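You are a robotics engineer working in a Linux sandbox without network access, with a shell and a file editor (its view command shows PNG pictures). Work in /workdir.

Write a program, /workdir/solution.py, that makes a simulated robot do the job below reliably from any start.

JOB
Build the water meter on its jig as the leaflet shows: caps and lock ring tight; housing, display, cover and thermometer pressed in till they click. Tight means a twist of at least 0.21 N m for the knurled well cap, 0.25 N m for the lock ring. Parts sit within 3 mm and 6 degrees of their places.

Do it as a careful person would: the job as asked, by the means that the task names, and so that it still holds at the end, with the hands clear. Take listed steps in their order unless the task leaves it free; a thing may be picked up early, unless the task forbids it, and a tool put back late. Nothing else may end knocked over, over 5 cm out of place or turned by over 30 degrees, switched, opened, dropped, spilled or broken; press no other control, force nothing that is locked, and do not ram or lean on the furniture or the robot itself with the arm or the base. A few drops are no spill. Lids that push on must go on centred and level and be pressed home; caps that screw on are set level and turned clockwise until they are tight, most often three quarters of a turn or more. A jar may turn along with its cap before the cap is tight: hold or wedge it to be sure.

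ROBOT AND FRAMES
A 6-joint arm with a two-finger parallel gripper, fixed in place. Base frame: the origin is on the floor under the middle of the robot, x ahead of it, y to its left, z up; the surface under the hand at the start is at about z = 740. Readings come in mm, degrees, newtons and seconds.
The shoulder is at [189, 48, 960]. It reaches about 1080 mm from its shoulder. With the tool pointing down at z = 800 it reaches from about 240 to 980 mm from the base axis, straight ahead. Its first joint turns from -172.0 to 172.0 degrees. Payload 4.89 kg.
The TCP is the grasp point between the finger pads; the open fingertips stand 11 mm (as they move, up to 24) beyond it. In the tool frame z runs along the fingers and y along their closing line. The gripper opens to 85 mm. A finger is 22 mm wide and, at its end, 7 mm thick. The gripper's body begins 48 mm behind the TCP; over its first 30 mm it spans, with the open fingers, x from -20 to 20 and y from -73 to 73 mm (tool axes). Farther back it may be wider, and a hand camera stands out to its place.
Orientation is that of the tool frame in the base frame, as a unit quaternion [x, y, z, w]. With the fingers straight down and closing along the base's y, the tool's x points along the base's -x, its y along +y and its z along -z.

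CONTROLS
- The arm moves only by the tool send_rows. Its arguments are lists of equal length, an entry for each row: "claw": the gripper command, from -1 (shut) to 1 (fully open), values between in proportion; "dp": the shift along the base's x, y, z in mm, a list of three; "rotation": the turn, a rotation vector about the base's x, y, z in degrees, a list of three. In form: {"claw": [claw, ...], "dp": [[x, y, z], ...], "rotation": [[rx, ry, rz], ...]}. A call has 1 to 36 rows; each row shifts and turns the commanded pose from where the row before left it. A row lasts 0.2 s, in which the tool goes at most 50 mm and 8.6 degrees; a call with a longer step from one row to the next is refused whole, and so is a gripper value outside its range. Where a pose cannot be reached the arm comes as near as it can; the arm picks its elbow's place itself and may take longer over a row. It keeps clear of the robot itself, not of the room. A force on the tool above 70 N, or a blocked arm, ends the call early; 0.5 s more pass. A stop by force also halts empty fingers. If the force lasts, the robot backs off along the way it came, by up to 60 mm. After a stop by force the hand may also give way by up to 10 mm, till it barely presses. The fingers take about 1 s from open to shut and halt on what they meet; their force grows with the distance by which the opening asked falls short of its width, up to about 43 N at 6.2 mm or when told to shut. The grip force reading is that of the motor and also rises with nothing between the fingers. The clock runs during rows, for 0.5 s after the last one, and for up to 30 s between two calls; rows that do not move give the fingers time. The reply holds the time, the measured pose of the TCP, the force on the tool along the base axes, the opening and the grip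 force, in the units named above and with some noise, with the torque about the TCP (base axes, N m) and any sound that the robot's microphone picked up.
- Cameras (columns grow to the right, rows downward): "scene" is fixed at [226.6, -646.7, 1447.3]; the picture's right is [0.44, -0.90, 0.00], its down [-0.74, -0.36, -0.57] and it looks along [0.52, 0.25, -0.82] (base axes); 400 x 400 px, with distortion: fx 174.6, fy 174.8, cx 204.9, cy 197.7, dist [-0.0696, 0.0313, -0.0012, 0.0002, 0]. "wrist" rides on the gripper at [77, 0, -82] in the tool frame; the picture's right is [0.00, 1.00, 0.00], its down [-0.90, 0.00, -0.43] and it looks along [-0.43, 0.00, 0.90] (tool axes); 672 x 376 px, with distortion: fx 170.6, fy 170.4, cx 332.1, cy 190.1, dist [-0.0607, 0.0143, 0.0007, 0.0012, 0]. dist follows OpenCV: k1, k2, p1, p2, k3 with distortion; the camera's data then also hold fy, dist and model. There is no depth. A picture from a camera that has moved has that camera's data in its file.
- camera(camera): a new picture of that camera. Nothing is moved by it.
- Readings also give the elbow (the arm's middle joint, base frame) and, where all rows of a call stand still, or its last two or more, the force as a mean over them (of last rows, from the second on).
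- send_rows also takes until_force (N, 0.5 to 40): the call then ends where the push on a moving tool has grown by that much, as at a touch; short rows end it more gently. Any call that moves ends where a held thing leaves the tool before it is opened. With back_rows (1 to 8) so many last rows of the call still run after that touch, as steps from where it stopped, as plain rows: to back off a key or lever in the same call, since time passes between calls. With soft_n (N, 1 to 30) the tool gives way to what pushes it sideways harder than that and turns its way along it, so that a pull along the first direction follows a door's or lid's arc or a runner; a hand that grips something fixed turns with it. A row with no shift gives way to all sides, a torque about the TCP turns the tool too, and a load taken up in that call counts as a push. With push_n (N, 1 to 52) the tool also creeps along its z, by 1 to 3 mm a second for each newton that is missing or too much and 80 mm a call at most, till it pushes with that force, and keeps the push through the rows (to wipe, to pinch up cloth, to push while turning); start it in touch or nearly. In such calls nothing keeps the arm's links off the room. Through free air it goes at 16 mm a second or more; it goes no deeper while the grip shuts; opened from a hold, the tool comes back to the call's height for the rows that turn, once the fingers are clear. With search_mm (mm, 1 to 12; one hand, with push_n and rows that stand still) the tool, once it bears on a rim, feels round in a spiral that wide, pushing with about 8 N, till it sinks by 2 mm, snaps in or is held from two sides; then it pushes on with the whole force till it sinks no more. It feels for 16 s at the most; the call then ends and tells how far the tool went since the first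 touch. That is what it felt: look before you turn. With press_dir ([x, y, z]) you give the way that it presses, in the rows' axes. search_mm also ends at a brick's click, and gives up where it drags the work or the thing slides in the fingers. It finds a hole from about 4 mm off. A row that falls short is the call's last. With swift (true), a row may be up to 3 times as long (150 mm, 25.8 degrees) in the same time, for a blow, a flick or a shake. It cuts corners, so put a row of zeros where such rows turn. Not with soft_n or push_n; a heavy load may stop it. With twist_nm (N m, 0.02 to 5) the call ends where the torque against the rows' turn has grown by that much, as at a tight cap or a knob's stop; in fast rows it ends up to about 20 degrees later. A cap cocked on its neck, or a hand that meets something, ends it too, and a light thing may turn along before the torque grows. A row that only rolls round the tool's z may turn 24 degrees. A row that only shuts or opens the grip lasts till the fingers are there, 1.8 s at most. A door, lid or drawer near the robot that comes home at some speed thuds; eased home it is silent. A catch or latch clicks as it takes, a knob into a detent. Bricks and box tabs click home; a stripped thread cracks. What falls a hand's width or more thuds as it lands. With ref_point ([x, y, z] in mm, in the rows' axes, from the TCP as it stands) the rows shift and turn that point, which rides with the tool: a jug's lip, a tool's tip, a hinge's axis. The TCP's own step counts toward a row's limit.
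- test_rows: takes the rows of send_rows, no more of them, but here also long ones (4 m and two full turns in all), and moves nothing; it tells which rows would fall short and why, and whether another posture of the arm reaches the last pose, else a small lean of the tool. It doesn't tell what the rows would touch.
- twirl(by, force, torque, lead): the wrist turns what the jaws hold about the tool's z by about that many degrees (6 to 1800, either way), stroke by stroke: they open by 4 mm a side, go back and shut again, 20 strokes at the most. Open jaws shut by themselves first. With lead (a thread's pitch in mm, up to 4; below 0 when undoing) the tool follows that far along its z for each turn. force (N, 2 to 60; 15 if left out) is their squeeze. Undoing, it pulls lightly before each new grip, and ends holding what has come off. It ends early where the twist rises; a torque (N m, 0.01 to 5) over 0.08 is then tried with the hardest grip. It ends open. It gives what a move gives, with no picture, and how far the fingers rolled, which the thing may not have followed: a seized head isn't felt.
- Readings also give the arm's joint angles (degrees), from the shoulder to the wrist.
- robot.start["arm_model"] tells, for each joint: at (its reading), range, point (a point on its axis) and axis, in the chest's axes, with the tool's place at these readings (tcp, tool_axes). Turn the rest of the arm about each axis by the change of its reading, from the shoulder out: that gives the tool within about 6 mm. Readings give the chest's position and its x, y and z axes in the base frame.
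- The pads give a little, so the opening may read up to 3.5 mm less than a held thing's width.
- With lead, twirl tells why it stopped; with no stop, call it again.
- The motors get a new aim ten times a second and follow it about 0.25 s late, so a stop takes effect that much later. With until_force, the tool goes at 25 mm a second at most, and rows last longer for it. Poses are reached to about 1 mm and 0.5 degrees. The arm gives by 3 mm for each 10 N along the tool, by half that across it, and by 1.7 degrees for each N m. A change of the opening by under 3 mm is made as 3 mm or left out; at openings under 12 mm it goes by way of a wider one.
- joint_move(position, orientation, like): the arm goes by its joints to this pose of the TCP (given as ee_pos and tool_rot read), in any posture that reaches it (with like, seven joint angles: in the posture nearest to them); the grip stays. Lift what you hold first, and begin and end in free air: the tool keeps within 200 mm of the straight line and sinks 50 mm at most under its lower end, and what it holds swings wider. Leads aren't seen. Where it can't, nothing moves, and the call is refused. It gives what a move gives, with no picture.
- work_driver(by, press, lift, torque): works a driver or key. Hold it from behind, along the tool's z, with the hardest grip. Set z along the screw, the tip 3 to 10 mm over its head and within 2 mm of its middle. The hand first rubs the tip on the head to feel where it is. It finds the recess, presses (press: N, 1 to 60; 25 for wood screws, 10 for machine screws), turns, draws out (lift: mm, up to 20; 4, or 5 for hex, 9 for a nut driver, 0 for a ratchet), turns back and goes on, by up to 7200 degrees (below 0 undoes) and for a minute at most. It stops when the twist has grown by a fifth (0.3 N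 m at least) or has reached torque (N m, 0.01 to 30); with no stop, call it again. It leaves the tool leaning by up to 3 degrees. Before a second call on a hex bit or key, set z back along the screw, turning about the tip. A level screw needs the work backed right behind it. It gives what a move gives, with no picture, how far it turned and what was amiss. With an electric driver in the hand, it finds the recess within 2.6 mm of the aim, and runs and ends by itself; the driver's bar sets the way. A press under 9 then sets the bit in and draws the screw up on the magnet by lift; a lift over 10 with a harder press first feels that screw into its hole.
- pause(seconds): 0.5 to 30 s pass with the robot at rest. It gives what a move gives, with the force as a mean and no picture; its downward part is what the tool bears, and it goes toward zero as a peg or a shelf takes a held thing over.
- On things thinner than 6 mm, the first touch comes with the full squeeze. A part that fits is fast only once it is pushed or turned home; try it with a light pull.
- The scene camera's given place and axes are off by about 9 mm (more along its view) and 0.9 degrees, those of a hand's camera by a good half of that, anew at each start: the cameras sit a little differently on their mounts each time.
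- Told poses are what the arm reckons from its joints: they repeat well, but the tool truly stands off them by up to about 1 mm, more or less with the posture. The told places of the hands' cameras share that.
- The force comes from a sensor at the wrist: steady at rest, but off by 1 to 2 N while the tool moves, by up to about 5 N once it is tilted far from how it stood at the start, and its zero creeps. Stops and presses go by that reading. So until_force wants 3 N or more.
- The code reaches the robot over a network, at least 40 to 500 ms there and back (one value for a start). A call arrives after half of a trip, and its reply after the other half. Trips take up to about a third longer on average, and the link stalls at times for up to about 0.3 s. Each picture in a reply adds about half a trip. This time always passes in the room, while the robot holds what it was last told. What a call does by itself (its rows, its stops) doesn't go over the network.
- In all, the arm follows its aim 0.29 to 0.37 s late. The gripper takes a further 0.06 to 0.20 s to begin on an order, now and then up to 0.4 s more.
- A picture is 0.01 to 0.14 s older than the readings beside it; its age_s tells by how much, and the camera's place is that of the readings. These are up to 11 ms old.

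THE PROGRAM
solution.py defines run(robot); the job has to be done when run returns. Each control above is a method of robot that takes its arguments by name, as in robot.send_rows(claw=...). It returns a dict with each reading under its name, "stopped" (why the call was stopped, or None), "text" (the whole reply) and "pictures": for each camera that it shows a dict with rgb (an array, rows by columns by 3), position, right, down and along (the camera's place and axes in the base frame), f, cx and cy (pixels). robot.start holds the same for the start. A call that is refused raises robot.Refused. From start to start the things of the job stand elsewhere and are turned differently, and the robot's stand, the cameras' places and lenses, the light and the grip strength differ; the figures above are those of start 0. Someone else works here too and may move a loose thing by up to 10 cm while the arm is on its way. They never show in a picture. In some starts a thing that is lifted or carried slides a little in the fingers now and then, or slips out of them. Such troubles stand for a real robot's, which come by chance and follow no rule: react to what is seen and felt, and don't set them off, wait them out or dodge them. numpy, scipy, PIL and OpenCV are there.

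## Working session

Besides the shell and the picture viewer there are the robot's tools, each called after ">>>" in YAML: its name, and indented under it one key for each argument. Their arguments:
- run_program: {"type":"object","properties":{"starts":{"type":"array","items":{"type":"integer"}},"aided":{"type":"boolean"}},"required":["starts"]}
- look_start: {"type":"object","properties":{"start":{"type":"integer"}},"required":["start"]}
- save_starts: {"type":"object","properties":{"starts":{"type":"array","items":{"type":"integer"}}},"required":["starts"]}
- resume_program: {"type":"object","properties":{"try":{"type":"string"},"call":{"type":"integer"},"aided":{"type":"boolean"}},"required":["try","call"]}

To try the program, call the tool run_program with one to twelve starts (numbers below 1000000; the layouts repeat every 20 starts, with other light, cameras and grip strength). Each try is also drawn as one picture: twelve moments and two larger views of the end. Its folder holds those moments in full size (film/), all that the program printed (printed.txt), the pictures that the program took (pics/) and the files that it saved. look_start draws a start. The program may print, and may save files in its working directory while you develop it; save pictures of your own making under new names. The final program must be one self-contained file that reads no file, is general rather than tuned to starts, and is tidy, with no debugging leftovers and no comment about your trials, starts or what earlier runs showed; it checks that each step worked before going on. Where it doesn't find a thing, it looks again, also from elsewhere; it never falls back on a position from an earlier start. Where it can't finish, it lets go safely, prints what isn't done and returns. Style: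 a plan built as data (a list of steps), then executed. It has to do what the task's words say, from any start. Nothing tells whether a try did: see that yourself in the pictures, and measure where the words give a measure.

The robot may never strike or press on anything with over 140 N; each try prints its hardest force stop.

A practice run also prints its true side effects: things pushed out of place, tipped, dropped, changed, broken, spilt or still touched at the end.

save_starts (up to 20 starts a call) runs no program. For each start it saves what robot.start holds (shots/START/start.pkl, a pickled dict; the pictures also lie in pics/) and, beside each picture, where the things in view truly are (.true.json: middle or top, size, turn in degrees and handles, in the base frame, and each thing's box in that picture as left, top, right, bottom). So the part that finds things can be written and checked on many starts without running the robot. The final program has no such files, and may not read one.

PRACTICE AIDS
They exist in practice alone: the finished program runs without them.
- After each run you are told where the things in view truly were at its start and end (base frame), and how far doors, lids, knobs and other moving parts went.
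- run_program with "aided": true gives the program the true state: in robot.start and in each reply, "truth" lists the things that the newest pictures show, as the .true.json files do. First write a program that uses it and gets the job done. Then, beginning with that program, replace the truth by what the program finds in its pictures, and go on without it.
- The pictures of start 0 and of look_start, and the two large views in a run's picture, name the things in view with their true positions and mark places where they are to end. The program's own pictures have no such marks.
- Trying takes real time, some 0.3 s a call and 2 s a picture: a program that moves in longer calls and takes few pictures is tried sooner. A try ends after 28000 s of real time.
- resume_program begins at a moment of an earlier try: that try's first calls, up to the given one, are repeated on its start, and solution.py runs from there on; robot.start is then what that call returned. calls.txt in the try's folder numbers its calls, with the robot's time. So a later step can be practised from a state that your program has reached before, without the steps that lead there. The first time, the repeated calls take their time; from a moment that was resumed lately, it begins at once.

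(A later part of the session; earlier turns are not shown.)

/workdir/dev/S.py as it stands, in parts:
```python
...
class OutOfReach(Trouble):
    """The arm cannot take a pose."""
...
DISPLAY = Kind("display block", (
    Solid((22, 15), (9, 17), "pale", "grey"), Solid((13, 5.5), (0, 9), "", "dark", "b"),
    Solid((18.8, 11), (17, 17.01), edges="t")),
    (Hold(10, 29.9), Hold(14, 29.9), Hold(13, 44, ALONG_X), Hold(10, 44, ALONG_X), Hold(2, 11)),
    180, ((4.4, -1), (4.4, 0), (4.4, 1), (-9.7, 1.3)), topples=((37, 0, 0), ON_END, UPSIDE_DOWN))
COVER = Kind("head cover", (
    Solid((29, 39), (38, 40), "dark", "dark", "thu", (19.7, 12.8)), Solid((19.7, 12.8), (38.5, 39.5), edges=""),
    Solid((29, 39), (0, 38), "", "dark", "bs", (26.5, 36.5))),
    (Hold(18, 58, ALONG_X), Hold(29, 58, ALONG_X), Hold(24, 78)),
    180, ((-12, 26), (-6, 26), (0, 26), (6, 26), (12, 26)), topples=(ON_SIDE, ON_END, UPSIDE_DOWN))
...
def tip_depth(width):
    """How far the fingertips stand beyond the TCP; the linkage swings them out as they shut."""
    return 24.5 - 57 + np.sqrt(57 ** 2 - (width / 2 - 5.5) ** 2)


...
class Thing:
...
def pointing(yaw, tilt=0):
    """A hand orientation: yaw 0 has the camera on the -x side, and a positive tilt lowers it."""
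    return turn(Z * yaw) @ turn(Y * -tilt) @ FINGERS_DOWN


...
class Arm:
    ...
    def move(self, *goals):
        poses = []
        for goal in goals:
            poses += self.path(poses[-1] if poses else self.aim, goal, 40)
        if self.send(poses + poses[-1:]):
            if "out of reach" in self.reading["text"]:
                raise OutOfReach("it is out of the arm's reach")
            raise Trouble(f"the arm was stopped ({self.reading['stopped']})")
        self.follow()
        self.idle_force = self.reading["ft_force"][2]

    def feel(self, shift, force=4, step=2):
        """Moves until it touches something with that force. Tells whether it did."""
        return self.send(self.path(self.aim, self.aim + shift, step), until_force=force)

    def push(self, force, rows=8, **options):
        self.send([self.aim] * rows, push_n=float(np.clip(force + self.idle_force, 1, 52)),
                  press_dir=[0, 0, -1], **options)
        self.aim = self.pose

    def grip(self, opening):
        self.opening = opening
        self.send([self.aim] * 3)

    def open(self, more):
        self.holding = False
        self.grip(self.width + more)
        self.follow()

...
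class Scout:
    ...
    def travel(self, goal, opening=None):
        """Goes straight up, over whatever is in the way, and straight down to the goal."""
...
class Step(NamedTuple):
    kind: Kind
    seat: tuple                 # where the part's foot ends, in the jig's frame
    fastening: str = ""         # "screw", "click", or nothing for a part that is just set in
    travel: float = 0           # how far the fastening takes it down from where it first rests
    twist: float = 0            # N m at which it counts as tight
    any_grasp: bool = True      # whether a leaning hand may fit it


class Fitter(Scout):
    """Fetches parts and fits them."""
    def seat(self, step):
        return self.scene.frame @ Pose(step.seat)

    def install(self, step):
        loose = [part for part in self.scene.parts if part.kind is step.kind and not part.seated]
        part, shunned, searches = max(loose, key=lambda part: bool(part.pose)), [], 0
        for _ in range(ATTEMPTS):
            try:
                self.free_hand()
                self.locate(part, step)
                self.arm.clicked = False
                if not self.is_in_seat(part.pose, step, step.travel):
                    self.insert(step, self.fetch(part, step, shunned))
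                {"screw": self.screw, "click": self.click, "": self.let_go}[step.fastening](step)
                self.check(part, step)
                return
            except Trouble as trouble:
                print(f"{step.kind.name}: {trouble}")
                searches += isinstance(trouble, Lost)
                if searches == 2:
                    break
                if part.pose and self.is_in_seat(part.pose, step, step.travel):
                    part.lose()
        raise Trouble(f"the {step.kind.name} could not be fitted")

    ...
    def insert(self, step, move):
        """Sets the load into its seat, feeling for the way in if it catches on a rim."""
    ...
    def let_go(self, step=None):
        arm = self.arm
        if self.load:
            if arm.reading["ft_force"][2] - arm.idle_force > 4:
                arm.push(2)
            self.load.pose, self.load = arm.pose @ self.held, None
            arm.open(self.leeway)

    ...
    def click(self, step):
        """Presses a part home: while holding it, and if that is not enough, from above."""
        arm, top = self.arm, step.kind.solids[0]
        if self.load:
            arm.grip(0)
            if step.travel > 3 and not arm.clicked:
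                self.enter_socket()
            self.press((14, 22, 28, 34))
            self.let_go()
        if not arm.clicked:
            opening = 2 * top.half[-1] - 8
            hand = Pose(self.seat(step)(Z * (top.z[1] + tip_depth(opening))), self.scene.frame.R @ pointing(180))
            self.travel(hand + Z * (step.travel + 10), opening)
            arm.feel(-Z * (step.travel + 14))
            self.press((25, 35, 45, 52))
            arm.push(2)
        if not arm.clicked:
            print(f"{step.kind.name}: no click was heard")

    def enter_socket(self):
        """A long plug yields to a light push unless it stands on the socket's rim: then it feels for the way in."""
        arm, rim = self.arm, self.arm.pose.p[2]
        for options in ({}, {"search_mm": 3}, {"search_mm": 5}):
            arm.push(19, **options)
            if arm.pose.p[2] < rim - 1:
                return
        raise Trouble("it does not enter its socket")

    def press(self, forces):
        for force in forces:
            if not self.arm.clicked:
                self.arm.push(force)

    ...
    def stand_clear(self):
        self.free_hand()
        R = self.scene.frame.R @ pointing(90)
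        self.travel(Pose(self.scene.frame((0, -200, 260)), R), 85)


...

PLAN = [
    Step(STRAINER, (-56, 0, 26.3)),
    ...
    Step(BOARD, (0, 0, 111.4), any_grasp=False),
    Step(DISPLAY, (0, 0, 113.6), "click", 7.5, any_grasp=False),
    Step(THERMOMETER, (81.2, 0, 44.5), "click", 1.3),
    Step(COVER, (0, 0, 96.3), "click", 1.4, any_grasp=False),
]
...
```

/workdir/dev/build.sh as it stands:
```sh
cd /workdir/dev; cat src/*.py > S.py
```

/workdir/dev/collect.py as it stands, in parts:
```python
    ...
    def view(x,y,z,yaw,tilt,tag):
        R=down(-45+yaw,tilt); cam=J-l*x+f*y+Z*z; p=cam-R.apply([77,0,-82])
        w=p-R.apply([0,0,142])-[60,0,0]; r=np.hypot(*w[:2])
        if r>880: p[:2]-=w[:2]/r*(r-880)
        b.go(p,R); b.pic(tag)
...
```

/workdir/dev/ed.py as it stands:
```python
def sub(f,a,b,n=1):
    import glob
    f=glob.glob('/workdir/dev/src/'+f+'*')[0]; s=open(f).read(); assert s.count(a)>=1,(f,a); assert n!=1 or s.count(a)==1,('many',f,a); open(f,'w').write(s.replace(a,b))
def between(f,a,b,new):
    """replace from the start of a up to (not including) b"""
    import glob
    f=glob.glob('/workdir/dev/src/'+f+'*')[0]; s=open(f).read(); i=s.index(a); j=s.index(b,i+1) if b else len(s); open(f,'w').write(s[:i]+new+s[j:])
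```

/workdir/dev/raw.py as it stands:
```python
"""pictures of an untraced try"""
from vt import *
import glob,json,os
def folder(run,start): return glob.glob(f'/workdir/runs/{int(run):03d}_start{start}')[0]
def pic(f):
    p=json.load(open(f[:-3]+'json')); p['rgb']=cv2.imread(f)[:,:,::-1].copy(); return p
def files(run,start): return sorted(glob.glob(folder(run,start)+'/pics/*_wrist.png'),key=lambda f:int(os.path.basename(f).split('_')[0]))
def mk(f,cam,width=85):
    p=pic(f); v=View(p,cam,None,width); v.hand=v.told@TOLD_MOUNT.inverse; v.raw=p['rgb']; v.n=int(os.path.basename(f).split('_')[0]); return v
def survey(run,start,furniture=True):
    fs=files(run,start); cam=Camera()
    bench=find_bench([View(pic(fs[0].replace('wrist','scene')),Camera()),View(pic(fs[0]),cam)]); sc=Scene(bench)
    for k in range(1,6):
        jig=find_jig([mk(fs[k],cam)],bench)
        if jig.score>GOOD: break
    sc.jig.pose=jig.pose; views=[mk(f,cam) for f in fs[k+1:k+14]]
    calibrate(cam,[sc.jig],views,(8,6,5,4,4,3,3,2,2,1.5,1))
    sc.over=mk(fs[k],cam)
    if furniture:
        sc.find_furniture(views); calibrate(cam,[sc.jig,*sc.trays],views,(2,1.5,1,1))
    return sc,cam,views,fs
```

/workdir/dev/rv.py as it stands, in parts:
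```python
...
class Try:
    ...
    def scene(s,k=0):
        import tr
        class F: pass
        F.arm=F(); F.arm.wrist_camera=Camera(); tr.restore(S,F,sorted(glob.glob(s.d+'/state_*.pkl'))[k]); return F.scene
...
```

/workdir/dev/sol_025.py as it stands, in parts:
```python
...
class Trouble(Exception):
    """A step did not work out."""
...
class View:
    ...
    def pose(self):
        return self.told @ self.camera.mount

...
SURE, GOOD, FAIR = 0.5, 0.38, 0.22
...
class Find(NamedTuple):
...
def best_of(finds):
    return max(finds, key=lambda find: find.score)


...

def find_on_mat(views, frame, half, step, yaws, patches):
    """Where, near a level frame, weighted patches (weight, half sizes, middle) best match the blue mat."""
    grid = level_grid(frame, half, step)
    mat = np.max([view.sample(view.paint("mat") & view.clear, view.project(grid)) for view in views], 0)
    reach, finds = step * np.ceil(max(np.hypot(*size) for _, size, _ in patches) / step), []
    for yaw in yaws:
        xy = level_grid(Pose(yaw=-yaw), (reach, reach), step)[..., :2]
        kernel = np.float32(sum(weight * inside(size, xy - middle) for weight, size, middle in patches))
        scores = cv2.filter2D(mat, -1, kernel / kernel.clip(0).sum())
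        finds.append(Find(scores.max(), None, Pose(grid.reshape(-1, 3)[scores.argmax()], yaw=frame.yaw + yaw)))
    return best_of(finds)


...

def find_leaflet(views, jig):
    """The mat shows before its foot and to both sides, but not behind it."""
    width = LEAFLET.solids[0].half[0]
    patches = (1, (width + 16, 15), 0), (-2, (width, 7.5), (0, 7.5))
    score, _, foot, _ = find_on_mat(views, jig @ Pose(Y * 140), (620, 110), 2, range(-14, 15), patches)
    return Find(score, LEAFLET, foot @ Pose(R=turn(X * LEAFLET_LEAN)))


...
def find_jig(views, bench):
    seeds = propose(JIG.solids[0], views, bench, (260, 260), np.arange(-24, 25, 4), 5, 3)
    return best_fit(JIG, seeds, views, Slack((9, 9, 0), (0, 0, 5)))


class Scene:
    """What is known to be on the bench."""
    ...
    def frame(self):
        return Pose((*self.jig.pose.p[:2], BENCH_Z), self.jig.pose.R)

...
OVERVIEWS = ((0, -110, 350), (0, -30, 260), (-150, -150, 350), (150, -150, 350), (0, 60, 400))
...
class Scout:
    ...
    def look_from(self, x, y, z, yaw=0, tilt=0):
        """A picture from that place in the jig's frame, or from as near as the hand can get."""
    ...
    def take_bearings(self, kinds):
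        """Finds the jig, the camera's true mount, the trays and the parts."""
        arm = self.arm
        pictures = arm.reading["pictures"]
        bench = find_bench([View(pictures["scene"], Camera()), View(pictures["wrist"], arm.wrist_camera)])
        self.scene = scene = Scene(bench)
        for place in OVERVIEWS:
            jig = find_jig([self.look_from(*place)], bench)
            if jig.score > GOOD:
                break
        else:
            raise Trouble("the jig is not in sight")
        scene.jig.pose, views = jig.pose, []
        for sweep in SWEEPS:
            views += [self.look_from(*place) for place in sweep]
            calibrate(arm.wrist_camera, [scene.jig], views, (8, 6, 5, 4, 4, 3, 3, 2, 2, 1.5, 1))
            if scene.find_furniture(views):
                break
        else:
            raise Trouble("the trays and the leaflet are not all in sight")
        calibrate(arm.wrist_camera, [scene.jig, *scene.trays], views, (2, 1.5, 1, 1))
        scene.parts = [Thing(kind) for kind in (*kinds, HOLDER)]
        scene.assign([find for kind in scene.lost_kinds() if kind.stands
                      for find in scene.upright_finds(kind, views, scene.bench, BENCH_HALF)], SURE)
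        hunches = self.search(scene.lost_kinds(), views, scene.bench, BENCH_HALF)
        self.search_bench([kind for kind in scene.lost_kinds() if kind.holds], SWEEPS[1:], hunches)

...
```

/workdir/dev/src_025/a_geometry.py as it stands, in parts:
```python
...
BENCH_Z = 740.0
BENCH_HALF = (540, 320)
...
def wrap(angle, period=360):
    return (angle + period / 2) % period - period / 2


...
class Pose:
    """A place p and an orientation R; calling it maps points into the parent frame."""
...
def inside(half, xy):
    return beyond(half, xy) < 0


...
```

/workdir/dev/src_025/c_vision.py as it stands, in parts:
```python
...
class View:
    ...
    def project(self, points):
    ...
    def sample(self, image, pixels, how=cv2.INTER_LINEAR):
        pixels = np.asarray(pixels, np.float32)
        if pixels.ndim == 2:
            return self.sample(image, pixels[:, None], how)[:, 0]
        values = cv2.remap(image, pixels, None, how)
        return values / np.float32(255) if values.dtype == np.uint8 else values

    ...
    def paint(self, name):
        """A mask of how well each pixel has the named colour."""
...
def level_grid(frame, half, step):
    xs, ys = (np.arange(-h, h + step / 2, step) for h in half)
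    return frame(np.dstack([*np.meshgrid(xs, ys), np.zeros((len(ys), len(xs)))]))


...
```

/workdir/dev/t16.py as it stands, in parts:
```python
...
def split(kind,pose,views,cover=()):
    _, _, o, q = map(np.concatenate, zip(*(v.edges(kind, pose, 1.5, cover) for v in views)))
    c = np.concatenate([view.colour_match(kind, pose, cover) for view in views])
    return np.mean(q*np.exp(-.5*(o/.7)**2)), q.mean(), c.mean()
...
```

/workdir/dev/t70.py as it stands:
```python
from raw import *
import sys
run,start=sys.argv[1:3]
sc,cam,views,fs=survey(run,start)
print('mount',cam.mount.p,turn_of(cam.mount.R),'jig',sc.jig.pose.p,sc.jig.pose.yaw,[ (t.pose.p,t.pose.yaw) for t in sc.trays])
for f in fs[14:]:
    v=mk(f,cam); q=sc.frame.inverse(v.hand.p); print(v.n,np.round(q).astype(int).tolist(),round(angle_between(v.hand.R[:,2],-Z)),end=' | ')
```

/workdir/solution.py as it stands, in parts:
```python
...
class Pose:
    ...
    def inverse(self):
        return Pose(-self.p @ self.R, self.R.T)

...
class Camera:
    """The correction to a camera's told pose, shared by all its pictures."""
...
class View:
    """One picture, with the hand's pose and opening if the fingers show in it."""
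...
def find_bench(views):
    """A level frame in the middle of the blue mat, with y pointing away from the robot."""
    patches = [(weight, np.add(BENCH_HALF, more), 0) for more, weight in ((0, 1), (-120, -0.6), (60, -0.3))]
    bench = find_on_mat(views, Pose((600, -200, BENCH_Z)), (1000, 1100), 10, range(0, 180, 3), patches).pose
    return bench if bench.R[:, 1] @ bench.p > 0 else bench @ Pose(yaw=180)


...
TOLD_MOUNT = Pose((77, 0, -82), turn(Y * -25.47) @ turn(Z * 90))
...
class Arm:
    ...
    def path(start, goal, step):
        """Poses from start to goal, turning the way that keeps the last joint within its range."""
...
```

```bash
cd /workdir; cp dev/sol_025.py solution.py; cut -c1-330 runs/031_start331/printed.txt | head -50; grep -h -o "heard: .*" runs/0[12]*_start*/trace.txt | sort | uniq -c | sort -rn | head -20
```

```text
start [ 518.3 -257.2  819.9] [ 2.1  0.4 22.3] [0.07 0.   0.17] 13.6 None : snap
clock: 892.0
ee_pos: [518.3, -257.2, 819.9]
tool_rot: [-0.115, 0.854, 0.066, 0.503]
ft_force: [2.1, 0.4, 22.3]
mean force: [2.61, 0.81, 20.62]
ft_torque: [0.07, 0.0, 0.17]
width: 13.6
gripper_force: 60.7
joint angles: [-70.3, 34.0, 0.0, 139.6, 181.8, 29.4, -80.8]
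elbow: [146.9, -221.1, 1312.0]
joints allow a turn about the tool's z of: [250.0, -90.0]
chest position: [-0.4, 0.2, 959.9]
chest axes: [[1.0, 0.0, 0.0004], [0.0, 1.0, -0.0002], [-0.0004, 0.0002, 1.0]]
heard: snap
    {'meter cir': ([594.0, -195.0, 857.0], 0, 46.0), 'head hous': ([595.0, -195.0, 839.0], 0, -134.0), 'display b': ([594.0, -195.0, 864.0], 5, -134.0), 'plug-in t': ([538.0, -252.0, 803.0], 1, -179.0), 'meter bod': ([595.0, -195.0, 771.0], 0, -135.0)}
2 [ 518.7 -257.2  820.1] [3.7 0.6 3.5] [-0.04  0.18  0.08] 13.6 None 
    {'meter cir': ([594.0, -195.0, 857.0], 0, 46.0), 'head hous': ([595.0, -195.0, 839.0], 0, -134.0), 'display b': ([594.0, -195.0, 864.0], 5, -134.0), 'plug-in t': ([538.0, -252.0, 803.0], 0, -179.0), 'meter bod': ([595.0, -195.0, 771.0], 0, -135.0)}
    {'meter cir': ([594.0, -195.0, 857.0], 0, 46.0), 'head hous': ([595.0, -195.0, 839.0], 0, -134.0), 'display b': ([594.0, -195.0, 864.0], 5, -134.0), 'plug-in t': ([538.0, -252.0, 803.0], 0, -179.0), 'meter bod': ([595.0, -195.0, 771.0], 0, -135.0)}
    {'meter cir': ([594.0, -195.0, 857.0], 0, 46.0), 'head hous': ([595.0, -195.0, 839.0], 0, -134.0), 'display b': ([594.0, -195.0, 864.0], 5, -134.0), 'plug-in t': ([538.0, -252.0, 803.0], 0, -179.0), 'meter bod': ([595.0, -195.0, 771.0], 0, -135.0)}
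feel [ 595.6 -194.2  896.6] [ 0.6 -0.1  0.6] [0.04 0.09 0.01] 22.4 stopped in row 10: the force on the tool changed by as much as was asked; the commanded pose now lies on the row's line, as far along as the tool got 
    {'meter cir': ([594.0, -195.0, 857.0], 0, 46.0), 'head hous': ([595.0, -195.0, 839.0], 0, -134.0), 'display b': ([595.0, -195.0, 864.0], 0, -134.0), 'plug-in t': ([538.0, -252.0, 803.0], 0, -179.0), 'meter bod': ([595.0, -195.0, 771.0], 0, -135.0)}
15 [ 595.5 -194.7  894.6] [-1.9  1.2 16.3] [0.21 0.23 0.03] 22.8 None 
    {'meter cir': ([594.0, -195.0, 857.0], 0, 46.0), 'head hous': ([595.0, -195.0, 839.0], 0, -134.0), 'display b': ([595.0, -195.0, 862.0], 0, -134.0), 'plug-in t': ([538.0, -252.0, 803.0], 0, -179.0), 'meter bod': ([595.0, -195.0, 771.0], 0, -135.0)}
25 [ 595.5 -194.7  894.4] [-1.8  0.3 25.2] [0.19 0.17 0.03] 22.8 None 
    {'meter cir': ([595.0, -195.0, 857.0], 0, 46.0), 'head hous': ([595.0, -195.0, 839.0], 0, -134.0), 'display b': ([595.0, -195.0, 862.0], 1, -134.0), 'plug-in t': ([538.0, -252.0, 803.0], 0, -179.0), 'meter bod': ([595.0, -195.0, 771.0], 0, -135.0)}
35 [ 595.9 -194.9  893.9] [-1.9  2.8 34.5] [0.23 0.27 0.  ] 21.2 None 
    {'meter cir': ([595.0, -195.0, 857.0], 2, 46.0), 'head hous': ([595.0, -195.0, 839.0], 0, -134.0), 'display b': ([595.0, -195.0, 862.0], 3, -134.0), 'plug-in t': ([538.0, -252.0, 803.0], 0, -179.0), 'meter bod': ([595.0, -195.0, 771.0], 0, -135.0)}
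    {'meter cir': ([595.0, -195.0, 857.0], 0, 46.0), 'head hous': ([595.0, -195.0, 839.0], 0, -134.0), 'display b': ([595.0, -195.0, 862.0], 0, -134.0), 'plug-in t': ([538.0, -252.0, 803.0], 0, -179.0), 'meter bod': ([595.0, -195.0, 771.0], 0, -135.0)}
    132 heard: snap
      2 heard: thud
      1 heard: thud, thud
      1 heard: pop
```

```bash
cd /workdir/dev; cat > t87.py <<'E'
from raw import *
import pickle,sys
def starts():
    for d in sorted(glob.glob('/workdir/shots/*')+glob.glob('/workdir/runs/02[1-5]_start*')):
        if os.path.exists(d+'/pics/000_scene.png') and os.path.exists(d+'/pics/000_wrist.png'):
            vs=[View(pic(d+f'/pics/000_{c}.png'),Camera()) for c in ('scene','wrist')]
            yield d,vs,vs[1].told@TOLD_MOUNT.inverse
if __name__=='__main__':
  rows=[]
  for d,vs,hand in starts():
    b=find_bench(vs); q=b.inverse(hand.p); rows.append((*q[:2],b.yaw))
    print(d.split('/')[-1],b.p[:2].round(),round(b.yaw),'hand',hand.p.round(),'in bench',q[:2].round())
E
python3 t87.py | awk '{print}' | sed 's/  */ /g' | sort -k1,1 | cut -c1-100 | awk 'NR%2==0 || /330/'; grep -h -B12 -A3 "heard: pop" ../runs/0[12]*_start*/trace.txt | cut -c1-170
```

```text
021_start161 [ 680. -280.] -135 hand [ 560. 43. 1023.] in bench [-143. -313.]
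021_start163 [ 560. -390.] -135 hand [ 601. -18. 1003.] in bench [-292. -234.]
021_start166 [ 670. -270.] -135 hand [ 506. -68. 1056.] in bench [ -26. -259.]
021_start170 [ 600. -340.] -135 hand [ 494. -364. 996.] in bench [ 92. -58.]
021_start173 [ 700. -380.] -135 hand [ 608. -42. 1047.] in bench [-174. -304.]
021_start176 [ 640. -440.] -135 hand [ 233. -371. 1091.] in bench [ 239. -336.]
022_start300 [ 660. -430.] -138 hand [ 277. -438. 1003.] in bench [ 290. -250.]
022_start302 [ 720. -380.] -135 hand [ 382. -204. 1011.] in bench [ 115. -364.]
022_start304 [ 690. -410.] -135 hand [ 364. -496. 997.] in bench [ 292. -170.]
022_start306 [ 680. -270.] -135 hand [ 502. -387. 1081.] in bench [209. -43.]
022_start308 [ 670. -400.] -135 hand [ 485. -134. 1013.] in bench [ -57. -319.]
022_start310 [ 610. -340.] -135 hand [ 471. -383. 1015.] in bench [128. -68.]
023_start312 [ 590. -410.] -135 hand [ 314. -338. 1055.] in bench [ 144. -246.]
023_start314 [ 630. -310.] -135 hand [ 530. 114. 1042.] in bench [-229. -371.]
023_start316 [ 650. -450.] -135 hand [ 555. -79. 1086.] in bench [-195. -329.]
023_start318 [ 630. -300.] -135 hand [ 407. -192. 1052.] in bench [ 81. -234.]
023_start319 [ 830. -330.] -135 hand [ 465. -338. 1008.] in bench [ 264. -252.]
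023_start320 [ 650. -390.] -138 hand [ 258. -429. 1007.] in bench [ 317. -234.]
023_start322 [ 710. -370.] -135 hand [ 192. -416. 1046.] in bench [ 399. -334.]
024_start180 [ 680. -430.] -135 hand [ 268. -435. 1088.] in bench [ 295. -288.]
024_start184 [ 720. -440.] -135 hand [ 559. -38. 1042.] in bench [-170. -398.]
024_start188 [ 670. -400.] -135 hand [ 331. -473. 1084.] in bench [ 291. -188.]
024_start190 [ 590. -350.] -135 hand [ 412. -236. 999.] in bench [ 45. -206.]
024_start194 [ 640. -310.] -135 hand [ 195. -467. 1080.] in bench [ 426. -204.]
024_start197 [ 570. -320.] -135 hand [ 316. -447. 1074.] in bench [269. -90.]
025_start324 [ 730. -440.] -135 hand [ 559. -43. 1043.] in bench [-160. -402.]
025_start326 [ 670. -280.] -135 hand [ 283. -452. 1063.] in bench [ 395. -152.]
025_start328 [ 680. -410.] -135 hand [ 337. -310. 1074.] in bench [ 172. -313.]
025_start330 [-370. 800.] 99 hand [ 146. -481. 1092.] in bench [-1345. -309.]
025_start332 [ 600. -420.] -135 hand [ 609. -111. 1006.] in bench [-225. -212.]
025_start334 [ 640. -280.] -135 hand [ 581. -55. 1029.] in bench [-118. -201.]
1 [ 670. -280.] -135 hand [ 591. 128. 1037.] in bench [-233. -345.]
10 [ 610. -330.] -135 hand [ 558. 65. 1019.] in bench [-242. -317.]
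1000 [ 680. -420.] -135 hand [ 301. -379. 1042.] in bench [ 240. -297.]
1002 [ 700. -370.] -135 hand [ 562. 12. 1019.] in bench [-172. -368.]
1004 [ 700. -460.] -135 hand [ 312. -332. 1096.] in bench [ 184. -365.]
1006 [ 700. -280.] -135 hand [ 325. -369. 1059.] in bench [ 328. -202.]
1008 [ 660. -430.] -135 hand [ 106. -542. 1090.] in bench [ 471. -313.]
1010 [ 600. -330.] -132 hand [ 519. -244. 1026.] in bench [ -10. -118.]
1012 [ 620. -410.] -135 hand [ 109. -494. 1015.] in bench [ 420. -302.]
1014 [ 650. -300.] -135 hand [ 522. 207. 1007.] in bench [-268. -449.]
1016 [ 610. -410.] -135 hand [ 333. -476. 1027.] in bench [ 242. -150.]
1018 [ 660. -310.] -135 hand [ 640. 30. 1091.] in bench [-226. -255.]
1019 [ 820. -330.] -135 hand [ 634. -89. 1034.] in bench [ -39. -301.]
11 [ 630. -250.] -135 hand [ 621. -105. 1020.] in bench [ -96. -109.]
13 [ 700. -380.] -135 hand [ 559. -34. 1078.] in bench [-145. -344.]
15 [ 710. -380.] -135 hand [ 335. -546. 1066.] in bench [ 383. -148.]
17 [ 570. -320.] -135 hand [ 508. -193. 1065.] in bench [ -46. -134.]
19 [ 830. -330.] -135 hand [ 560. 31. 1007.] in bench [ -64. -447.]
3 [ 580. -390.] -135 hand [ 332. -336. 1036.] in bench [ 138. -213.]
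5 [ 780. -380.] -135 hand [ 220. -463. 1035.] in bench [ 455. -337.]
7 [ 650. -310.] -135 hand [ 308. -363. 997.] in bench [ 280. -204.]
9 [ 760. -410.] -135 hand [ 434. -308. 1040.] in bench [ 158. -302.]
 insert
  lower
   #345 t833.6 3r [ 275.4 -165.3   93.8] F [ 0.6  0.6 -0.2] Tz -0.05 w 30.0 q -93 
   #346 t838.6 20r [ -0.   -0.9 167.6] F [ 0.3  0.8 -0.1] Tz -0.03 w 30.0 q 86 
   #347 t839.9 2r [  0.5   0.  165.6] F [ 0.6  0.2 -0.5] Tz -0.04 w 30.0 q 87 
   #348 t841.8 8r until_force=4 [  0.4   0.2 155.5] F [0.3 0.1 1.4] Tz -0.05 w 30.0 q 87 STOP row 6: the force on the tool changed by as much as 
  height 8.7
 click
  #349 t843.7 3r [  0.3   0.2 155.5] F [0.4 0.4 0.8] Tz -0.04 w 30.0 q 87 
  #350 t846.2 8r push_n=13.5 [  0.4   0.4 155.4] F [-1.6  2.  13.1] Tz -0.02 w 30.0 q 87 
  #351 t848.7 8r push_n=21.5 [  0.5   0.7 155.3] F [-2.4  3.1 21.3] Tz -0.01 w 30.0 q 87 
  #352 t851.3 8r push_n=27.5 [  1.1   0.8 154.2] F [-3.5  2.7 27.1] Tz -0.01 w 30.0 q 87 
  #353 t853.8 8r push_n=33.5 [  1.5   1.2 149.2] F [-5.2  1.7 27.8] Tz 0.07 w 30.0 q 86  heard: pop
  #354 t856.4 8r push_n=1.5 [  1.  -0. 149.] F [ 0.5 -0.1  1.2] Tz -0.02 w 30.0 q 87  heard: snap
  #355 t858.3 3r [  1.  -0. 149.] F [0.7 0.3 0.4] Tz -0.03 w 43.5 q 87 
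 check
```

```bash
cd /workdir/dev; cat > t88.py <<'E'
from t87 import *
patches = [(weight, np.add(BENCH_HALF, more), 0) for more, weight in ((0, 1), (-120, -0.6), (60, -0.3))]
def maps(views,frame,half,how,step=20):
    grid = level_grid(frame, half, step)
    m=[view.sample(view.paint("mat") & view.clear, view.project(grid)) for view in views]
    c=[view.sample(view.clear, view.project(grid)) for view in views]
    mat=np.max(m,0) if how=='max' else np.float32(np.sum(m,0)/np.maximum(np.sum(c,0),1))
    reach=step * np.ceil(max(np.hypot(*size) for _, size, _ in patches) / step); out=[]
    for yaw in range(0,180,3):
        xy = level_grid(Pose(yaw=-yaw), (reach, reach), step)[..., :2]
        kernel = np.float32(sum(weight * inside(size, xy - middle) for weight, size, middle in patches))
        out.append(cv2.filter2D(mat, -1, kernel / kernel.clip(0).sum(),borderType=cv2.BORDER_CONSTANT))
    return grid,np.array(out)
res={}
for d,vs,hand in starts():
    vs[1].hand=hand; del vs[1].__dict__['paints']; vs[1].paints={}
    for how in ('max','mean'):
        grid,sc=maps(vs,Pose((*hand.p[:2],BENCH_Z)),(1300,1300),how)
        near=np.linalg.norm(grid[...,:2]-hand.p[:2],axis=-1)<750
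        sc=np.where(near,sc,-1); k,i,j=np.unravel_index(sc.argmax(),sc.shape); p=grid[i,j]
        far=(np.linalg.norm(grid-p,axis=-1)>200)[None]|(np.abs(wrap(3*(np.arange(60)-k),180))>20)[:,None,None]
        res.setdefault(how,[]).append((d.split('/')[-1],sc.max().round(2),sc[far].max().round(2),p[:2].round(),3*k))
for how,R in res.items():
    print(how,len(R),'yaws',np.unique([r[4] for r in R],return_counts=True))
    for r in sorted(R,key=lambda r:r[1]/r[2])[:6]: print('  ',*r)
    print([r for r in R if '330' in r[0]])
print(np.percentile([np.linalg.norm(a[3]-b[3]) for a,b in zip(*res.values())],[50,90,100]))
E
time python3 t88.py
```

```text
max 100 yaws (array([42, 45, 48]), array([ 1, 96,  3]))
   1012 0.61 0.58 [ 609. -414.] 45
   023_start318 0.72 0.6 [ 627. -292.] 45
   022_start300 0.52 0.42 [ 657. -438.] 42
   021_start168 0.51 0.4 [ 660. -416.] 45
   025_start332 0.58 0.45 [ 609. -431.] 45
   024_start196 0.49 0.38 [ 637. -463.] 45
[('025_start330', np.float32(0.65), np.float32(0.43), array([ 586., -361.]), np.int64(45))]
mean 100 yaws (array([42, 45, 48]), array([ 2, 96,  2]))
   1012 0.6 0.5 [ 629. -414.] 45
   023_start318 0.69 0.56 [ 647. -312.] 45
   021_start168 0.4 0.32 [ 660. -416.] 45
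   022_start300 0.5 0.4 [ 677. -438.] 42
   024_start196 0.47 0.37 [ 637. -463.] 45
   025_start332 0.53 0.41 [ 609. -431.] 45
[('025_start330', np.float32(0.63), np.float32(0.41), array([ 586., -361.]), np.int64(45))]
[ 0.   20.   28.28]
real	0m48.752s
user	0m47.234s
sys	0m0.705s
```

```bash
cd /workdir/dev; python3 - <<'E'
from ed import *
between('d_','def find_on_mat','def find_leaflet','''def find_on_mat(views, pool, frame, half, step, yaws, patches):
    """Where, near a level frame, weighted patches (weight, half sizes, middle) best match the blue mat."""
    rim, finds = int(max(np.hypot(*size) for _, size, _ in patches) / step) + 1, []
    grid, within = level_grid(frame, np.add(half, rim * step), step), np.s_[rim:-rim, rim:-rim]
    mat = pool([view.sample(view.paint("mat") & view.clear, view.project(grid)) for view in views], 0)
    for yaw in yaws:
        xy = level_grid(Pose(yaw=-yaw), (rim * step,) * 2, step)[..., :2]
        kernel = np.float32(sum(weight * inside(size, xy - middle) for weight, size, middle in patches))
        scores = cv2.filter2D(mat, -1, kernel / kernel.clip(0).sum())[within]
        finds.append(Find(scores.max(), None, Pose(grid[within].reshape(-1, 3)[scores.argmax()], yaw=frame.yaw + yaw)))
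    return best_of(finds)


def find_bench(views, hand):
    """A level frame in the middle of the blue mat below the hand, with y pointing away from the robot."""
    patches = [(weight, np.add(BENCH_HALF, more), 0) for more, weight in ((0, 1), (-120, -0.6), (60, -0.3))]
    bench = find_on_mat(views, np.mean, Pose((*hand.p[:2], BENCH_Z)), (700, 700), 10, range(0, 180, 3), patches).pose
    return bench if bench.R[:, 1] @ bench.p > 0 else bench @ Pose(yaw=180)


''')
sub('d_','find_on_mat(views, jig @ Pose(Y * 140)','find_on_mat(views, np.max, jig @ Pose(Y * 140)')
between('g_','''        arm = self.arm
        pictures = arm.reading["pictures"]''','''        else:
            raise Trouble("the jig is not in sight")''','''        arm, start = self.arm, self.arm.pose
        pictures = arm.reading["pictures"]
        views = [View(pictures["scene"], Camera()), View(pictures["wrist"], arm.wrist_camera)]
        for place in OVERVIEWS:
            self.scene = scene = Scene(find_bench(views, start))
            views.append(self.look_from(*place))
            jig = find_jig(views[-1:], scene.bench)
            if jig.score > GOOD:
                break
''')
E
sh build.sh; sed -i 's/View(pic(fs\[0\]),cam)\]); sc=Scene(bench)/View(pic(fs[0]),cam)],mk(fs[0],cam).hand); sc=Scene(bench)/' raw.py
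cat > t89.py <<'E'
from t87 import *
import sol_025 as O, time
out=[]
for d,vs,hand in starts():
    t=time.time(); b=find_bench(vs,hand); t=time.time()-t
    o=O.find_bench(vs); e=o.inverse(b.p)[:2]
    b2=None
    fs=sorted(glob.glob(d+'/pics/*_wrist.png'),key=lambda f:int(os.path.basename(f).split('_')[0]))
    if len(fs)>3: b2=o.inverse(find_bench(vs+[mk(fs[1],Camera())],hand).p)[:2].round()
    out.append((np.hypot(*e),d.split('/')[-1],e.round(),round(wrap(b.yaw-o.yaw)),b.p[:2].round(),round(b.yaw),b2,round(t,2)))
for r in sorted(out,key=lambda r:-r[0])[:14]: print(*r[1:])
print(np.unique([r[5] for r in out],return_counts=True))
E
python3 t89.py
```

```text
025_start330 [-1287.  -774.] 126 [ 596. -351.] -135 [-1287.  -774.] 0.73
1001 [-16.   3.] 0 [ 653. -281.] -135 None 0.83
022_start308 [ 7. 13.] 0 [ 675. -414.] -135 [14. 20.] 0.73
025_start332 [ 1. 14.] 0 [ 609. -431.] -135 [ 1. 14.] 0.77
18 [-13.   1.] 0 [ 650. -301.] -135 None 0.86
023_start323 [-0. 13.] 0 [ 569. -379.] -135 [-0. 13.] 0.75
023_start318 [11.  7.] 0 [ 627. -312.] -135 [18. 14.] 0.7
023_start322 [-11.   6.] 0 [ 722. -366.] -135 [3. 6.] 0.78
023_start321 [-12.   4.] 0 [ 661. -264.] -135 [-12.   4.] 0.76
1 [  0. -12.] 0 [ 661. -272.] -135 None 0.86
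022_start305 [-12.  -0.] 0 [ 788. -381.] -135 [-12.  -0.] 0.77
024_start189 [-11.   2.] 0 [ 760. -414.] -135 [-11.   2.] 0.77
19 [-8. -8.] 0 [ 830. -319.] -135 None 0.79
021_start168 [  4. -10.] 0 [ 650. -396.] -132 [-3. -3.] 0.72
(array([-138, -135, -132]), array([ 3, 94,  3]))
```

```bash
cd /workdir/dev; cat > t90.py <<'E'
from raw import *
import sol_025 as O
for s in (324,325,326,327,328,329,331,332,333,334,335):
    sc,cam,views,fs=survey(25,s,False)
    a=find_leaflet(views,sc.frame); b=O.find_leaflet(views,sc.frame); print(s,round(a.score,2),round(b.score,2),(a.pose.p-b.pose.p).round(1),round(a.pose.yaw-b.pose.yaw),end=' | ')
E
python3 t90.py; echo; python3 t70.py 25 332 | tail -c 1500; echo; awk '$2>700 && $2<900 {printf "%s %s %s | ", $1,$2,substr($4,1,1)}' ../runs/025_start332/calls.txt
```

```text
324 0.89 0.89 [0. 0. 0.] 0 | 325 0.9 0.9 [0. 0. 0.] 0 | 326 0.93 0.93 [0. 0. 0.] 0 | 327 0.85 0.85 [0. 0. 0.] 0 | 328 0.94 0.94 [0. 0. 0.] 0 | 329 0.94 0.94 [0. 0. 0.] 0 | 331 0.91 0.91 [0. 0. 0.] 0 | 332 0.74 0.74 [0. 0. 0.] 0 | 333 0.87 0.87 [0. 0. 0.] 0 | 334 0.93 0.93 [0. 0. 0.] 0 | 335 0.92 0.92 [0. 0. 0.] 0 | 
 (array([ 710.43, -114.28,  740.  ]), np.float64(-140.23193658000713))]
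36 [-153, -99, 123] 0 | 39 [-203, -15, 91] 30 | 41 [-243, 13, 88] 30 | 44 [-283, -14, 88] 30 | 47 [325, 31, 81] 30 | 49 [286, 61, 80] 30 | 52 [245, 33, 80] 30 | 55 [336, -111, 78] 30 | 57 [295, -84, 78] 30 | 60 [255, -112, 77] 30 | 65 [-339, -89, 83] 0 | 76 [-56, 0, 123] 0 | 80 [-145, 92, 80] 0 | 91 [55, 0, 123] 0 | 95 [-338, 8, 66] 0 | 147 [-56, 0, 128] 0 | 150 [-239, 15, 66] 0 | 215 [56, 0, 127] 0 | 218 [95, 15, 120] 30 | 220 [56, 43, 119] 30 | 222 [16, 15, 120] 30 | 225 [-190, -65, 80] 0 | 236 [0, 0, 132] 0 | 239 [-243, -29, 100] 0 | 250 [-1, 1, 143] 0 | 253 [-384, -153, 51] 0 | 263 [-1, 1, 129] 0 | 265 [40, 15, 123] 30 | 268 [0, 43, 121] 30 | 270 [-40, 15, 122] 30 | 274 [255, -198, 50] 0 | 285 [0, 0, 155] 0 | 288 [-293, -161, 74] 0 | 298 [-1, 0, 150] 0 | 302 [-204, -168, 62] 0 | 308 [-164, -154, 87] 30 | 310 [-204, -127, 78] 30 | 312 [-245, -155, 77] 30 | 316 [-210, -172, 62] 0 | 353 [-1, 0, 134] 0 | 356 [274, -69, 55] 0 | 369 [-1, 1, 150] 0 | 372 [285, 18, 75] 0 | 396 [39, 16, 165] 30 | 398 [0, 42, 166] 30 | 401 [-40, 16, 164] 30 | 412 [0, 1, 158] 0 | 415 [135, -126, 66] 0 | 423 [0, 29, 134] 0 | 428 [0, 28, 168] 0 | 431 [126, -83, 67] 0 | 440 [0, -27, 125] 0 | 442 [0, -26, 124] 0 | 444 [1, -28, 125] 1 | 447 [0, -28, 169] 1 | 450 [372, -109, 66] 0 | 460 [-1, 1, 185] 0 | 463 [121, -186, 58] 0 | 480 [1, 0, 189] 0 | 483 [287, -142, 60] 45 | 497 [96, 9, 124] 45 | 500 [375, 17, 78] 0 | 514 [0, 0, 186] 0 | 
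301 703.1 s | 302 706.0 s | 303 713.9 s | 304 715.6 s | 305 723.6 s | 306 726.6 s | 307 728.0 s | 308 729.5 s | 309 730.9 s | 310 732.3 s | 311 733.9 s | 312 735.3 s | 313 735.4 c | 314 739.2 s | 315 740.4 s | 316 740.6 c | 317 742.1 s | 318 743.5 s | 319 745.5 s | 320 746.9 s | 321 750.1 s | 322 751.4 s | 323 753.3 s | 324 756.5 s | 325 758.9 s | 326 760.5 s | 327 761.9 s | 328 762.1 c | 329 766.3 s | 330 767.5 s | 331 767.7 c | 332 769.3 s | 333 771.9 s | 334 773.9 s | 335 775.3 s | 336 778.5 s | 337 779.7 s | 338 782.6 s | 339 784.2 s | 340 786.6 s | 341 789.0 s | 342 791.4 s | 343 793.8 s | 344 796.2 s | 345 797.8 s | 346 799.3 s | 347 802.7 s | 348 803.9 s | 349 806.2 s | 350 809.0 s | 351 811.4 s | 352 812.5 s | 353 818.3 s | 354 818.5 c | 355 822.4 s | 356 822.6 c | 357 826.5 s | 358 826.6 c | 359 859.1 s | 360 860.3 s | 361 862.7 s | 362 865.8 s | 363 868.2 s | 364 870.7 s | 365 873.8 s | 366 876.0 s | 367 877.4 s | 368 877.5 c | 369 882.2 s | 370 883.4 s | 371 883.6 c | 372 885.0 s | 373 886.6 s | 374 888.4 s | 375 889.9 s | 376 892.7 s | 377 893.9 s | 378 895.9 s | 379 896.0 c | 380 899.4 s | 
```

```bash
cd /workdir/dev; python3 - <<'E'
from ed import *
sub('e_','''                raise OutOfReach("it is out of the arm's reach")
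''','''                raise OutOfReach("it is out of the arm's reach")
            if "left the tool" in self.reading["stopped"]:      # a thing that the empty fingers only rested on
                return self.move(*goals)
''')
between('g_','''        arm, top = self.arm, step.kind.solids[0]
        if self.load:''','''    def enter_socket''','''        arm = self.arm
        if self.load:
            arm.grip(0)
            if step.travel > 3 and not arm.clicked:
                self.enter_socket()
            self.press((14, 22, 28, 34))
            self.let_go()
        if not arm.clicked:
            self.press_top(step, (25, 35, 45, 52))
        if not arm.clicked:
            print(f"{step.kind.name}: no click was heard")

    def press_top(self, step, forces):
        """Presses on a part with the fingertips. Gives how far it stays above its place."""
        arm, top = self.arm, step.kind.solids[0]
        opening = 2 * top.half[-1] - 8
        hand = Pose(self.seat(step)(Z * (top.z[1] + tip_depth(opening))), self.scene.frame.R @ pointing(180))
        self.travel(hand + Z * (step.travel + 10), opening)
        arm.feel(-Z * (step.travel + 14))
        self.press(forces)
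        arm.push(2)
        return arm.pose.p[2] - hand.p[2]

    def settle(self, step):
        """Makes sure by touch that a part is still home, since the click of another can jolt it."""
        self.arm.clicked = False
        if self.press_top(step, (16,)) > 2.2:
            self.click(step)

''')
sub('g_','''    any_grasp: bool = True      # whether a leaning hand may fit it
''','''    any_grasp: bool = True      # whether a leaning hand may fit it
    covers: tuple = None        # an earlier step whose part this one shuts in
''')
sub('g_','''    def install(self, step):
''','''    def install(self, step):
        if step.covers:
            self.settle(step.covers)
''')
sub('h_','''PLAN = [''','''PLUG_IN_DISPLAY = Step(DISPLAY, (0, 0, 113.6), "click", 7.5, any_grasp=False)
PLAN = [''')
sub('h_','''    Step(DISPLAY, (0, 0, 113.6), "click", 7.5, any_grasp=False),
''','''    PLUG_IN_DISPLAY,
''')
sub('h_','''"click", 1.4, any_grasp=False),''','''"click", 1.4, any_grasp=False, covers=PLUG_IN_DISPLAY),''')
E
sh build.sh; awk 'length>120' S.py; tail -42 S.py | head -25; cat mock2.py | head -60
cat > ../solution.py <<'E'
import sys,os; sys.path.insert(0,"/workdir/dev")
from raw import *
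def run(robot):
    sc,cam,views,fs=survey(25,331)
    class R:
        start=robot.start; Refused=robot.Refused
        camera=staticmethod(robot.camera)
        @staticmethod
        def send_rows(**k):
            r=robot.send_rows(**k)
            print(len(k['dp']),'rows',np.round(sc.frame.inverse(r['ee_pos']),1),np.round(r['ft_force'],1),r['width'],r['stopped'],r['text'].partition('heard')[2][:60])
            return r
    F=Fitter(R); F.scene=sc; F.arm.wrist_camera=cam; F.arm.opening=0
    sc.parts=[Thing(s.kind,F.seat(s),True) for s in PLAN[:-1]]+[Thing(COVER,Pose((352,-454,744),yaw=-135))]
    F.arm.push(2); F.arm.open(14)
    F.arm.move(F.arm.aim+Z*45)
    pt=F.press_top
    def p(*a): r=pt(*a); print('above',r); return r
    F.press_top=p
    F.install(PLAN[-1]); F.stand_clear()
E
```

```text
# ---------------------------------------------------------------- the job

PLUG_IN_DISPLAY = Step(DISPLAY, (0, 0, 113.6), "click", 7.5, any_grasp=False)
PLAN = [
    Step(STRAINER, (-56, 0, 26.3)),
    Step(CARTRIDGE, (56, 0, 26.3)),
    Step(CAP, (-56, 0, 45), "screw", 6, twist=0.21, any_grasp=False),
    Step(CAP, (56, 0, 45), "screw", 6, twist=0.21, any_grasp=False),
    Step(CHAMBER, (0, 0, 34)),
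    Step(IMPELLER, (0, 0, 39.1)),
    Step(SEAL, (0, 0, 62.4), any_grasp=False),
    Step(MAGNET, (0, 0, 84.4)),
    Step(BELL, (0, 0, 67.3)),
    Step(LOCK_RING, (0, 0, 54), "screw", 6, twist=0.25, any_grasp=False),
    Step(SHIELD, (0, 0, 80.2)),
    Step(HOUSING, (0, 0, 80.2), "click", 1.2, any_grasp=False),
    Step(CELL, (0, 27.2, 84.2)),
    Step(CELL, (0, -27.2, 84.2)),
    Step(BOARD, (0, 0, 111.4), any_grasp=False),
    PLUG_IN_DISPLAY,
    Step(THERMOMETER, (81.2, 0, 44.5), "click", 1.3),
    Step(COVER, (0, 0, 96.3), "click", 1.4, any_grasp=False, covers=PLUG_IN_DISPLAY),
]
"""crash test without recorded pictures: the camera shows start 0's picture from wherever it is"""
import sys,os,json,cv2,time,traceback
sys.path.insert(0,'/workdir/dev')
import S,tr
from S import *
src=open('/workdir/dev/mock.py').read(); src=src[src.index('class R:'):src.index('    def camera')]
def pic(f):
    p=json.load(open(f[:-3]+'json')); p['rgb']=cv2.imread(f)[:,:,::-1].copy(); return p
files=['/workdir/start0/pics/000_wrist.png']; j=pic(files[0])
H=[Pose(j['position'],Rotation.from_matrix(np.array([j['right'],j['down'],j['along']]).T).as_matrix())@TOLD_MOUNT.inverse]
exec(src)
def camera(s,camera):
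    c=s.pose@TOLD_MOUNT; return dict(s.read(),pictures={'wrist':dict(j,position=c.p,right=c.R[:,0],down=c.R[:,1],along=c.R[:,2])})
R.camera=camera
os.makedirs('/tmp/mock/x_start1',exist_ok=True); os.chdir('/tmp/mock/x_start1')
spy,st,dump=tr.install(S,R()); F=Fitter(spy); st['F']=F; tr.restore(S,F,'/workdir/runs/020_start161/state_0042.pkl'); sc=F.scene
def attempt(name,f):
    t0=time.time()
    try: r=f()
    except Trouble as e: r=f'Trouble {e}'
    print(name,r,f'{time.time()-t0:.0f}s',flush=True)
cell=[p for p in sc.parts if p.kind is CELL][0]; step=PLAN[12]
attempt('shove',lambda:F.shove(cell,[]))
cell.pose=sc.frame@Pose((0,-140,0))@CELL.resting((0,165,0))
attempt('plan',lambda:F.plan(cell,step,[],[])[1:])
attempt('fetch',lambda:F.fetch(cell,step,[]))
cell.pose=F.seat(step); attempt('check',lambda:F.check(cell,step))
S.SWEEPS=(S.SWEEPS[0][3:7],); attempt('locate',lambda:F.locate(cell,step))
j0=S.Scene.judged; S.Scene.judged=lambda s,k,p,v,sl,w=None:Find(.6,k,p,100); S.Scene.inspect=lambda s,k,pl,v:[Find(.6,k,F.last,100)]
lg=S.Fitter.let_go
def let_go(s,step=None):
    p=s.load; lg(s)
    if p: F.last=p.pose
S.Fitter.let_go=let_go; S.Arm.feel=lambda s,shift,force=4,step=2:s.send(s.path(s.aim,s.aim+shift+(5*Z if step==3 else 0),step)) or step==3
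for k,i,t in ((CELL,12,(0,165,0)),(CAP,2,UPSIDE_DOWN),(DISPLAY,15,UPSIDE_DOWN),(COVER,17,UPSIDE_DOWN),(HOUSING,11,(151,0,0)),(LOCK_RING,9,UPSIDE_DOWN),(BELL,8,UPSIDE_DOWN),(CHAMBER,4,UPSIDE_DOWN),(CARTRIDGE,1,UPSIDE_DOWN)):
    p=[p for p in sc.parts if p.kind is k][0]; p.pose=sc.frame@Pose((-40,-130,0),yaw=50)@k.resting(t); st['kind']=k
    attempt(k.name,lambda:bool(F.fetch(p,PLAN[i],[]))); F.load=None; F.arm.holding=False; p.pose=None
```

>>> resume_program:
  try: "025_start331"
  call: 415
  aided: true

```text
start 331: the program ran to its end; ended at 998 s after 58 calls; force stops 0; side effects: none; picture: runs/032_start331/film.png
truly, at the start (base frame, mm): mesh strainer middle [883.0, -30.0, 759.0], turned 115.0 degrees; non-return cartridge middle [719.0, -74.0, 763.0], turned 49.0 degrees; measuring chamber middle [674.0, -38.0, 763.0], turned -134.0 degrees; impeller middle [765.0, 11.0, 771.0], turned -152.0 degrees; drive magnet middle [283.0, -437.0, 748.0], turned -44.0 degrees; bowl seal middle [739.0, 169.0, 752.0], turned -132.0 degrees; sealing bell middle [678.0, 103.0, 759.0], turned -132.0 degrees; shield ring middle [457.0, -307.0, 750.0], turned 170.0 degrees; lithium cell middle [325.0, -255.0, 757.0], turned -107.0 degrees; lithium cell middle [434.0, -482.0, 753.0], turned -66.0 degrees; meter circuit board middle [264.0, -366.0, 759.0], turned -135.0 degrees; knurled well cap middle [782.0, 125.0, 755.0], turned -32.0 degrees; knurled well cap middle [831.0, 57.0, 755.0], turned 16.0 degrees; lock ring middle [617.0, 36.0, 756.0], turned -132.0 degrees; head housing middle [416.0, -390.0, 763.0], turned -135.0 degrees; display block middle [383.0, -167.0, 750.0], turned 73.0 degrees
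truly, at the end (base frame, mm): knurled well cap middle [555.0, -234.0, 796.0], turned -28.0 degrees; knurled well cap middle [634.0, -155.0, 796.0], turned 4.0 degrees; lock ring middle [595.0, -195.0, 806.0], turned -140.0 degrees; head housing middle [595.0, -195.0, 839.0], turned -134.0 degrees; display block middle [595.0, -194.0, 862.0], turned -135.0 degrees; head cover middle [595.0, -195.0, 856.0], turned -135.0 degrees; plug-in thermometer middle [538.0, -252.0, 803.0], turned -177.0 degrees; meter body jig middle [595.0, -195.0, 771.0], turned -135.0 degrees; wet parts tray middle [740.0, 46.0, 745.0], turned -132.0 degrees; head parts tray middle [359.0, -355.0, 748.0], turned -135.0 degrees
4 None 
11 rows [ -0.1   0.3 156.3] [ 0.7 -0.4  0.8] 22.4 stopped in row 11: the force on the tool changed by as much as was asked; the commanded pose now lies on the row's line, as far along as the tool got 
8 rows [ -0.    0.5 154.6] [-1.8  0.9 16.4] 22.8 None 
8 rows [ -0.    0.5 154.8] [ 0.3 -0.4  3.1] 22.4 None 
above -0.03402858955098509
2 rows [  0.1   0.4 168.3] [ 0.3 -0.4  0.2] 22.4 None 
15 rows [358.    9.8  86.5] [ 1.1 -0.3  0.5] 72.1 None 
2 rows [358.   10.   78.4] [ 0.1 -0.4  0.5] 72.1 None 
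2 rows [356.8  10.2  62.7] [0.4 0.  0.9] 72.1 None 
4 rows [356.8  10.   48.4] [-0.1 -0.5  0.7] 72.1 None 
3 rows [356.8  10.   48.6] [ 0.3 -0.3  1.2] 58.0 None 
3 rows [356.5  10.  106.4] [ 0.7 -0.8  0. ] 58.0 None 
15 rows [ -0.4   0.5 188.9] [ 0.2 -0.7 -0.2] 58.0 None 
2 rows [ -0.5   0.5 185.6] [-0.1 -0.4  0.2] 58.0 None 
17 rows [ -0.4  -0.1 157.2] [ 0.  -1.   0.8] 58.0 stopped in row 12: the force on the tool changed by as much as was asked; the commanded pose now lies on the row's line, as far along as the tool got 
12 rows [ -0.3  -0.2 156.9] [ 1.  -1.8  4.8] 58.0 None 
12 rows [  2.6  -1.1 140.8] [ 0.1 -0.5  0.8] 58.0 stopped in row 12: it sank and bears again, or is held from two sides; the commanded pose is now the measured one : snap
stopped in row 12: it sank and bears again, or is hel
3 rows [  2.6  -1.2 140.9] [ 0.5 -0.1  0.4] 58.0 None 
3 rows [  2.6  -1.2 140.9] [0.6 0.  0.2] 71.6 None 
3 rows [  2.7  -1.1 186.2] [ 0.9 -0.3 -0.1] 71.6 None 
8 rows [ 150.1 -103.5  131.7] [ 0.4 -0.7  0.2] 85.2 None 
2 rows [ 150.1 -103.1  122.7] [ 0.1 -0.6  0.1] 85.2 None 
8 rows [ 350.1 -103.4  122.9] [0.4 0.1 0.5] 85.2 None 
7 rows [350.1  47.2 122.9] [ 0.4 -0.1  0. ] 85.2 None 
8 rows [149.7  47.3 123. ] [ 0.  -0.7  0.2] 85.2 None 
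2 rows [149.8  47.4 127.4] [ 0.1 -0.1 -0.1] 85.2 None 
9 rows [-15.9 -11.9 162.1] [ 0.9 -0.3  0.1] 85.2 None 
8 rows [ -9.3  -7.6 166.8] [2.5 0.  0.2] 85.2 None 
10 rows [  0.3  66.4 162.1] [ 0.4 -0.4  0.6] 85.2 None 
10 rows [  9.8  -6.8 166.6] [-0.5 -0.5 -0.2] 85.2 None 
8 rows [ 16.3 -11.4 163.3] [ 0.8  0.  -0.2] 85.2 None 
9 rows [-150.8   46.6  127.6] [ 0.5 -0.4  0.2] 85.2 None 
2 rows [-149.6   47.4  123.8] [ 0.3 -0.4  0.4] 85.2 None 
8 rows [-350.5   46.5  122.3] [ 0.6 -0.5  0.5] 85.2 None 
6 rows [-350.  -102.7  123.4] [ 1.1 -0.6 -0.1] 85.2 None 
8 rows [-149.9 -102.7  123.2] [ 0.8 -0.2  0.4] 85.2 None 
2 rows [-152.5 -100.7  140.2] [ 0.2 -0.2 -0.5] 85.2 None 
9 rows [  -0.2 -199.4  259.5] [ 0.1 -0.5  0.3] 85.2 None
```

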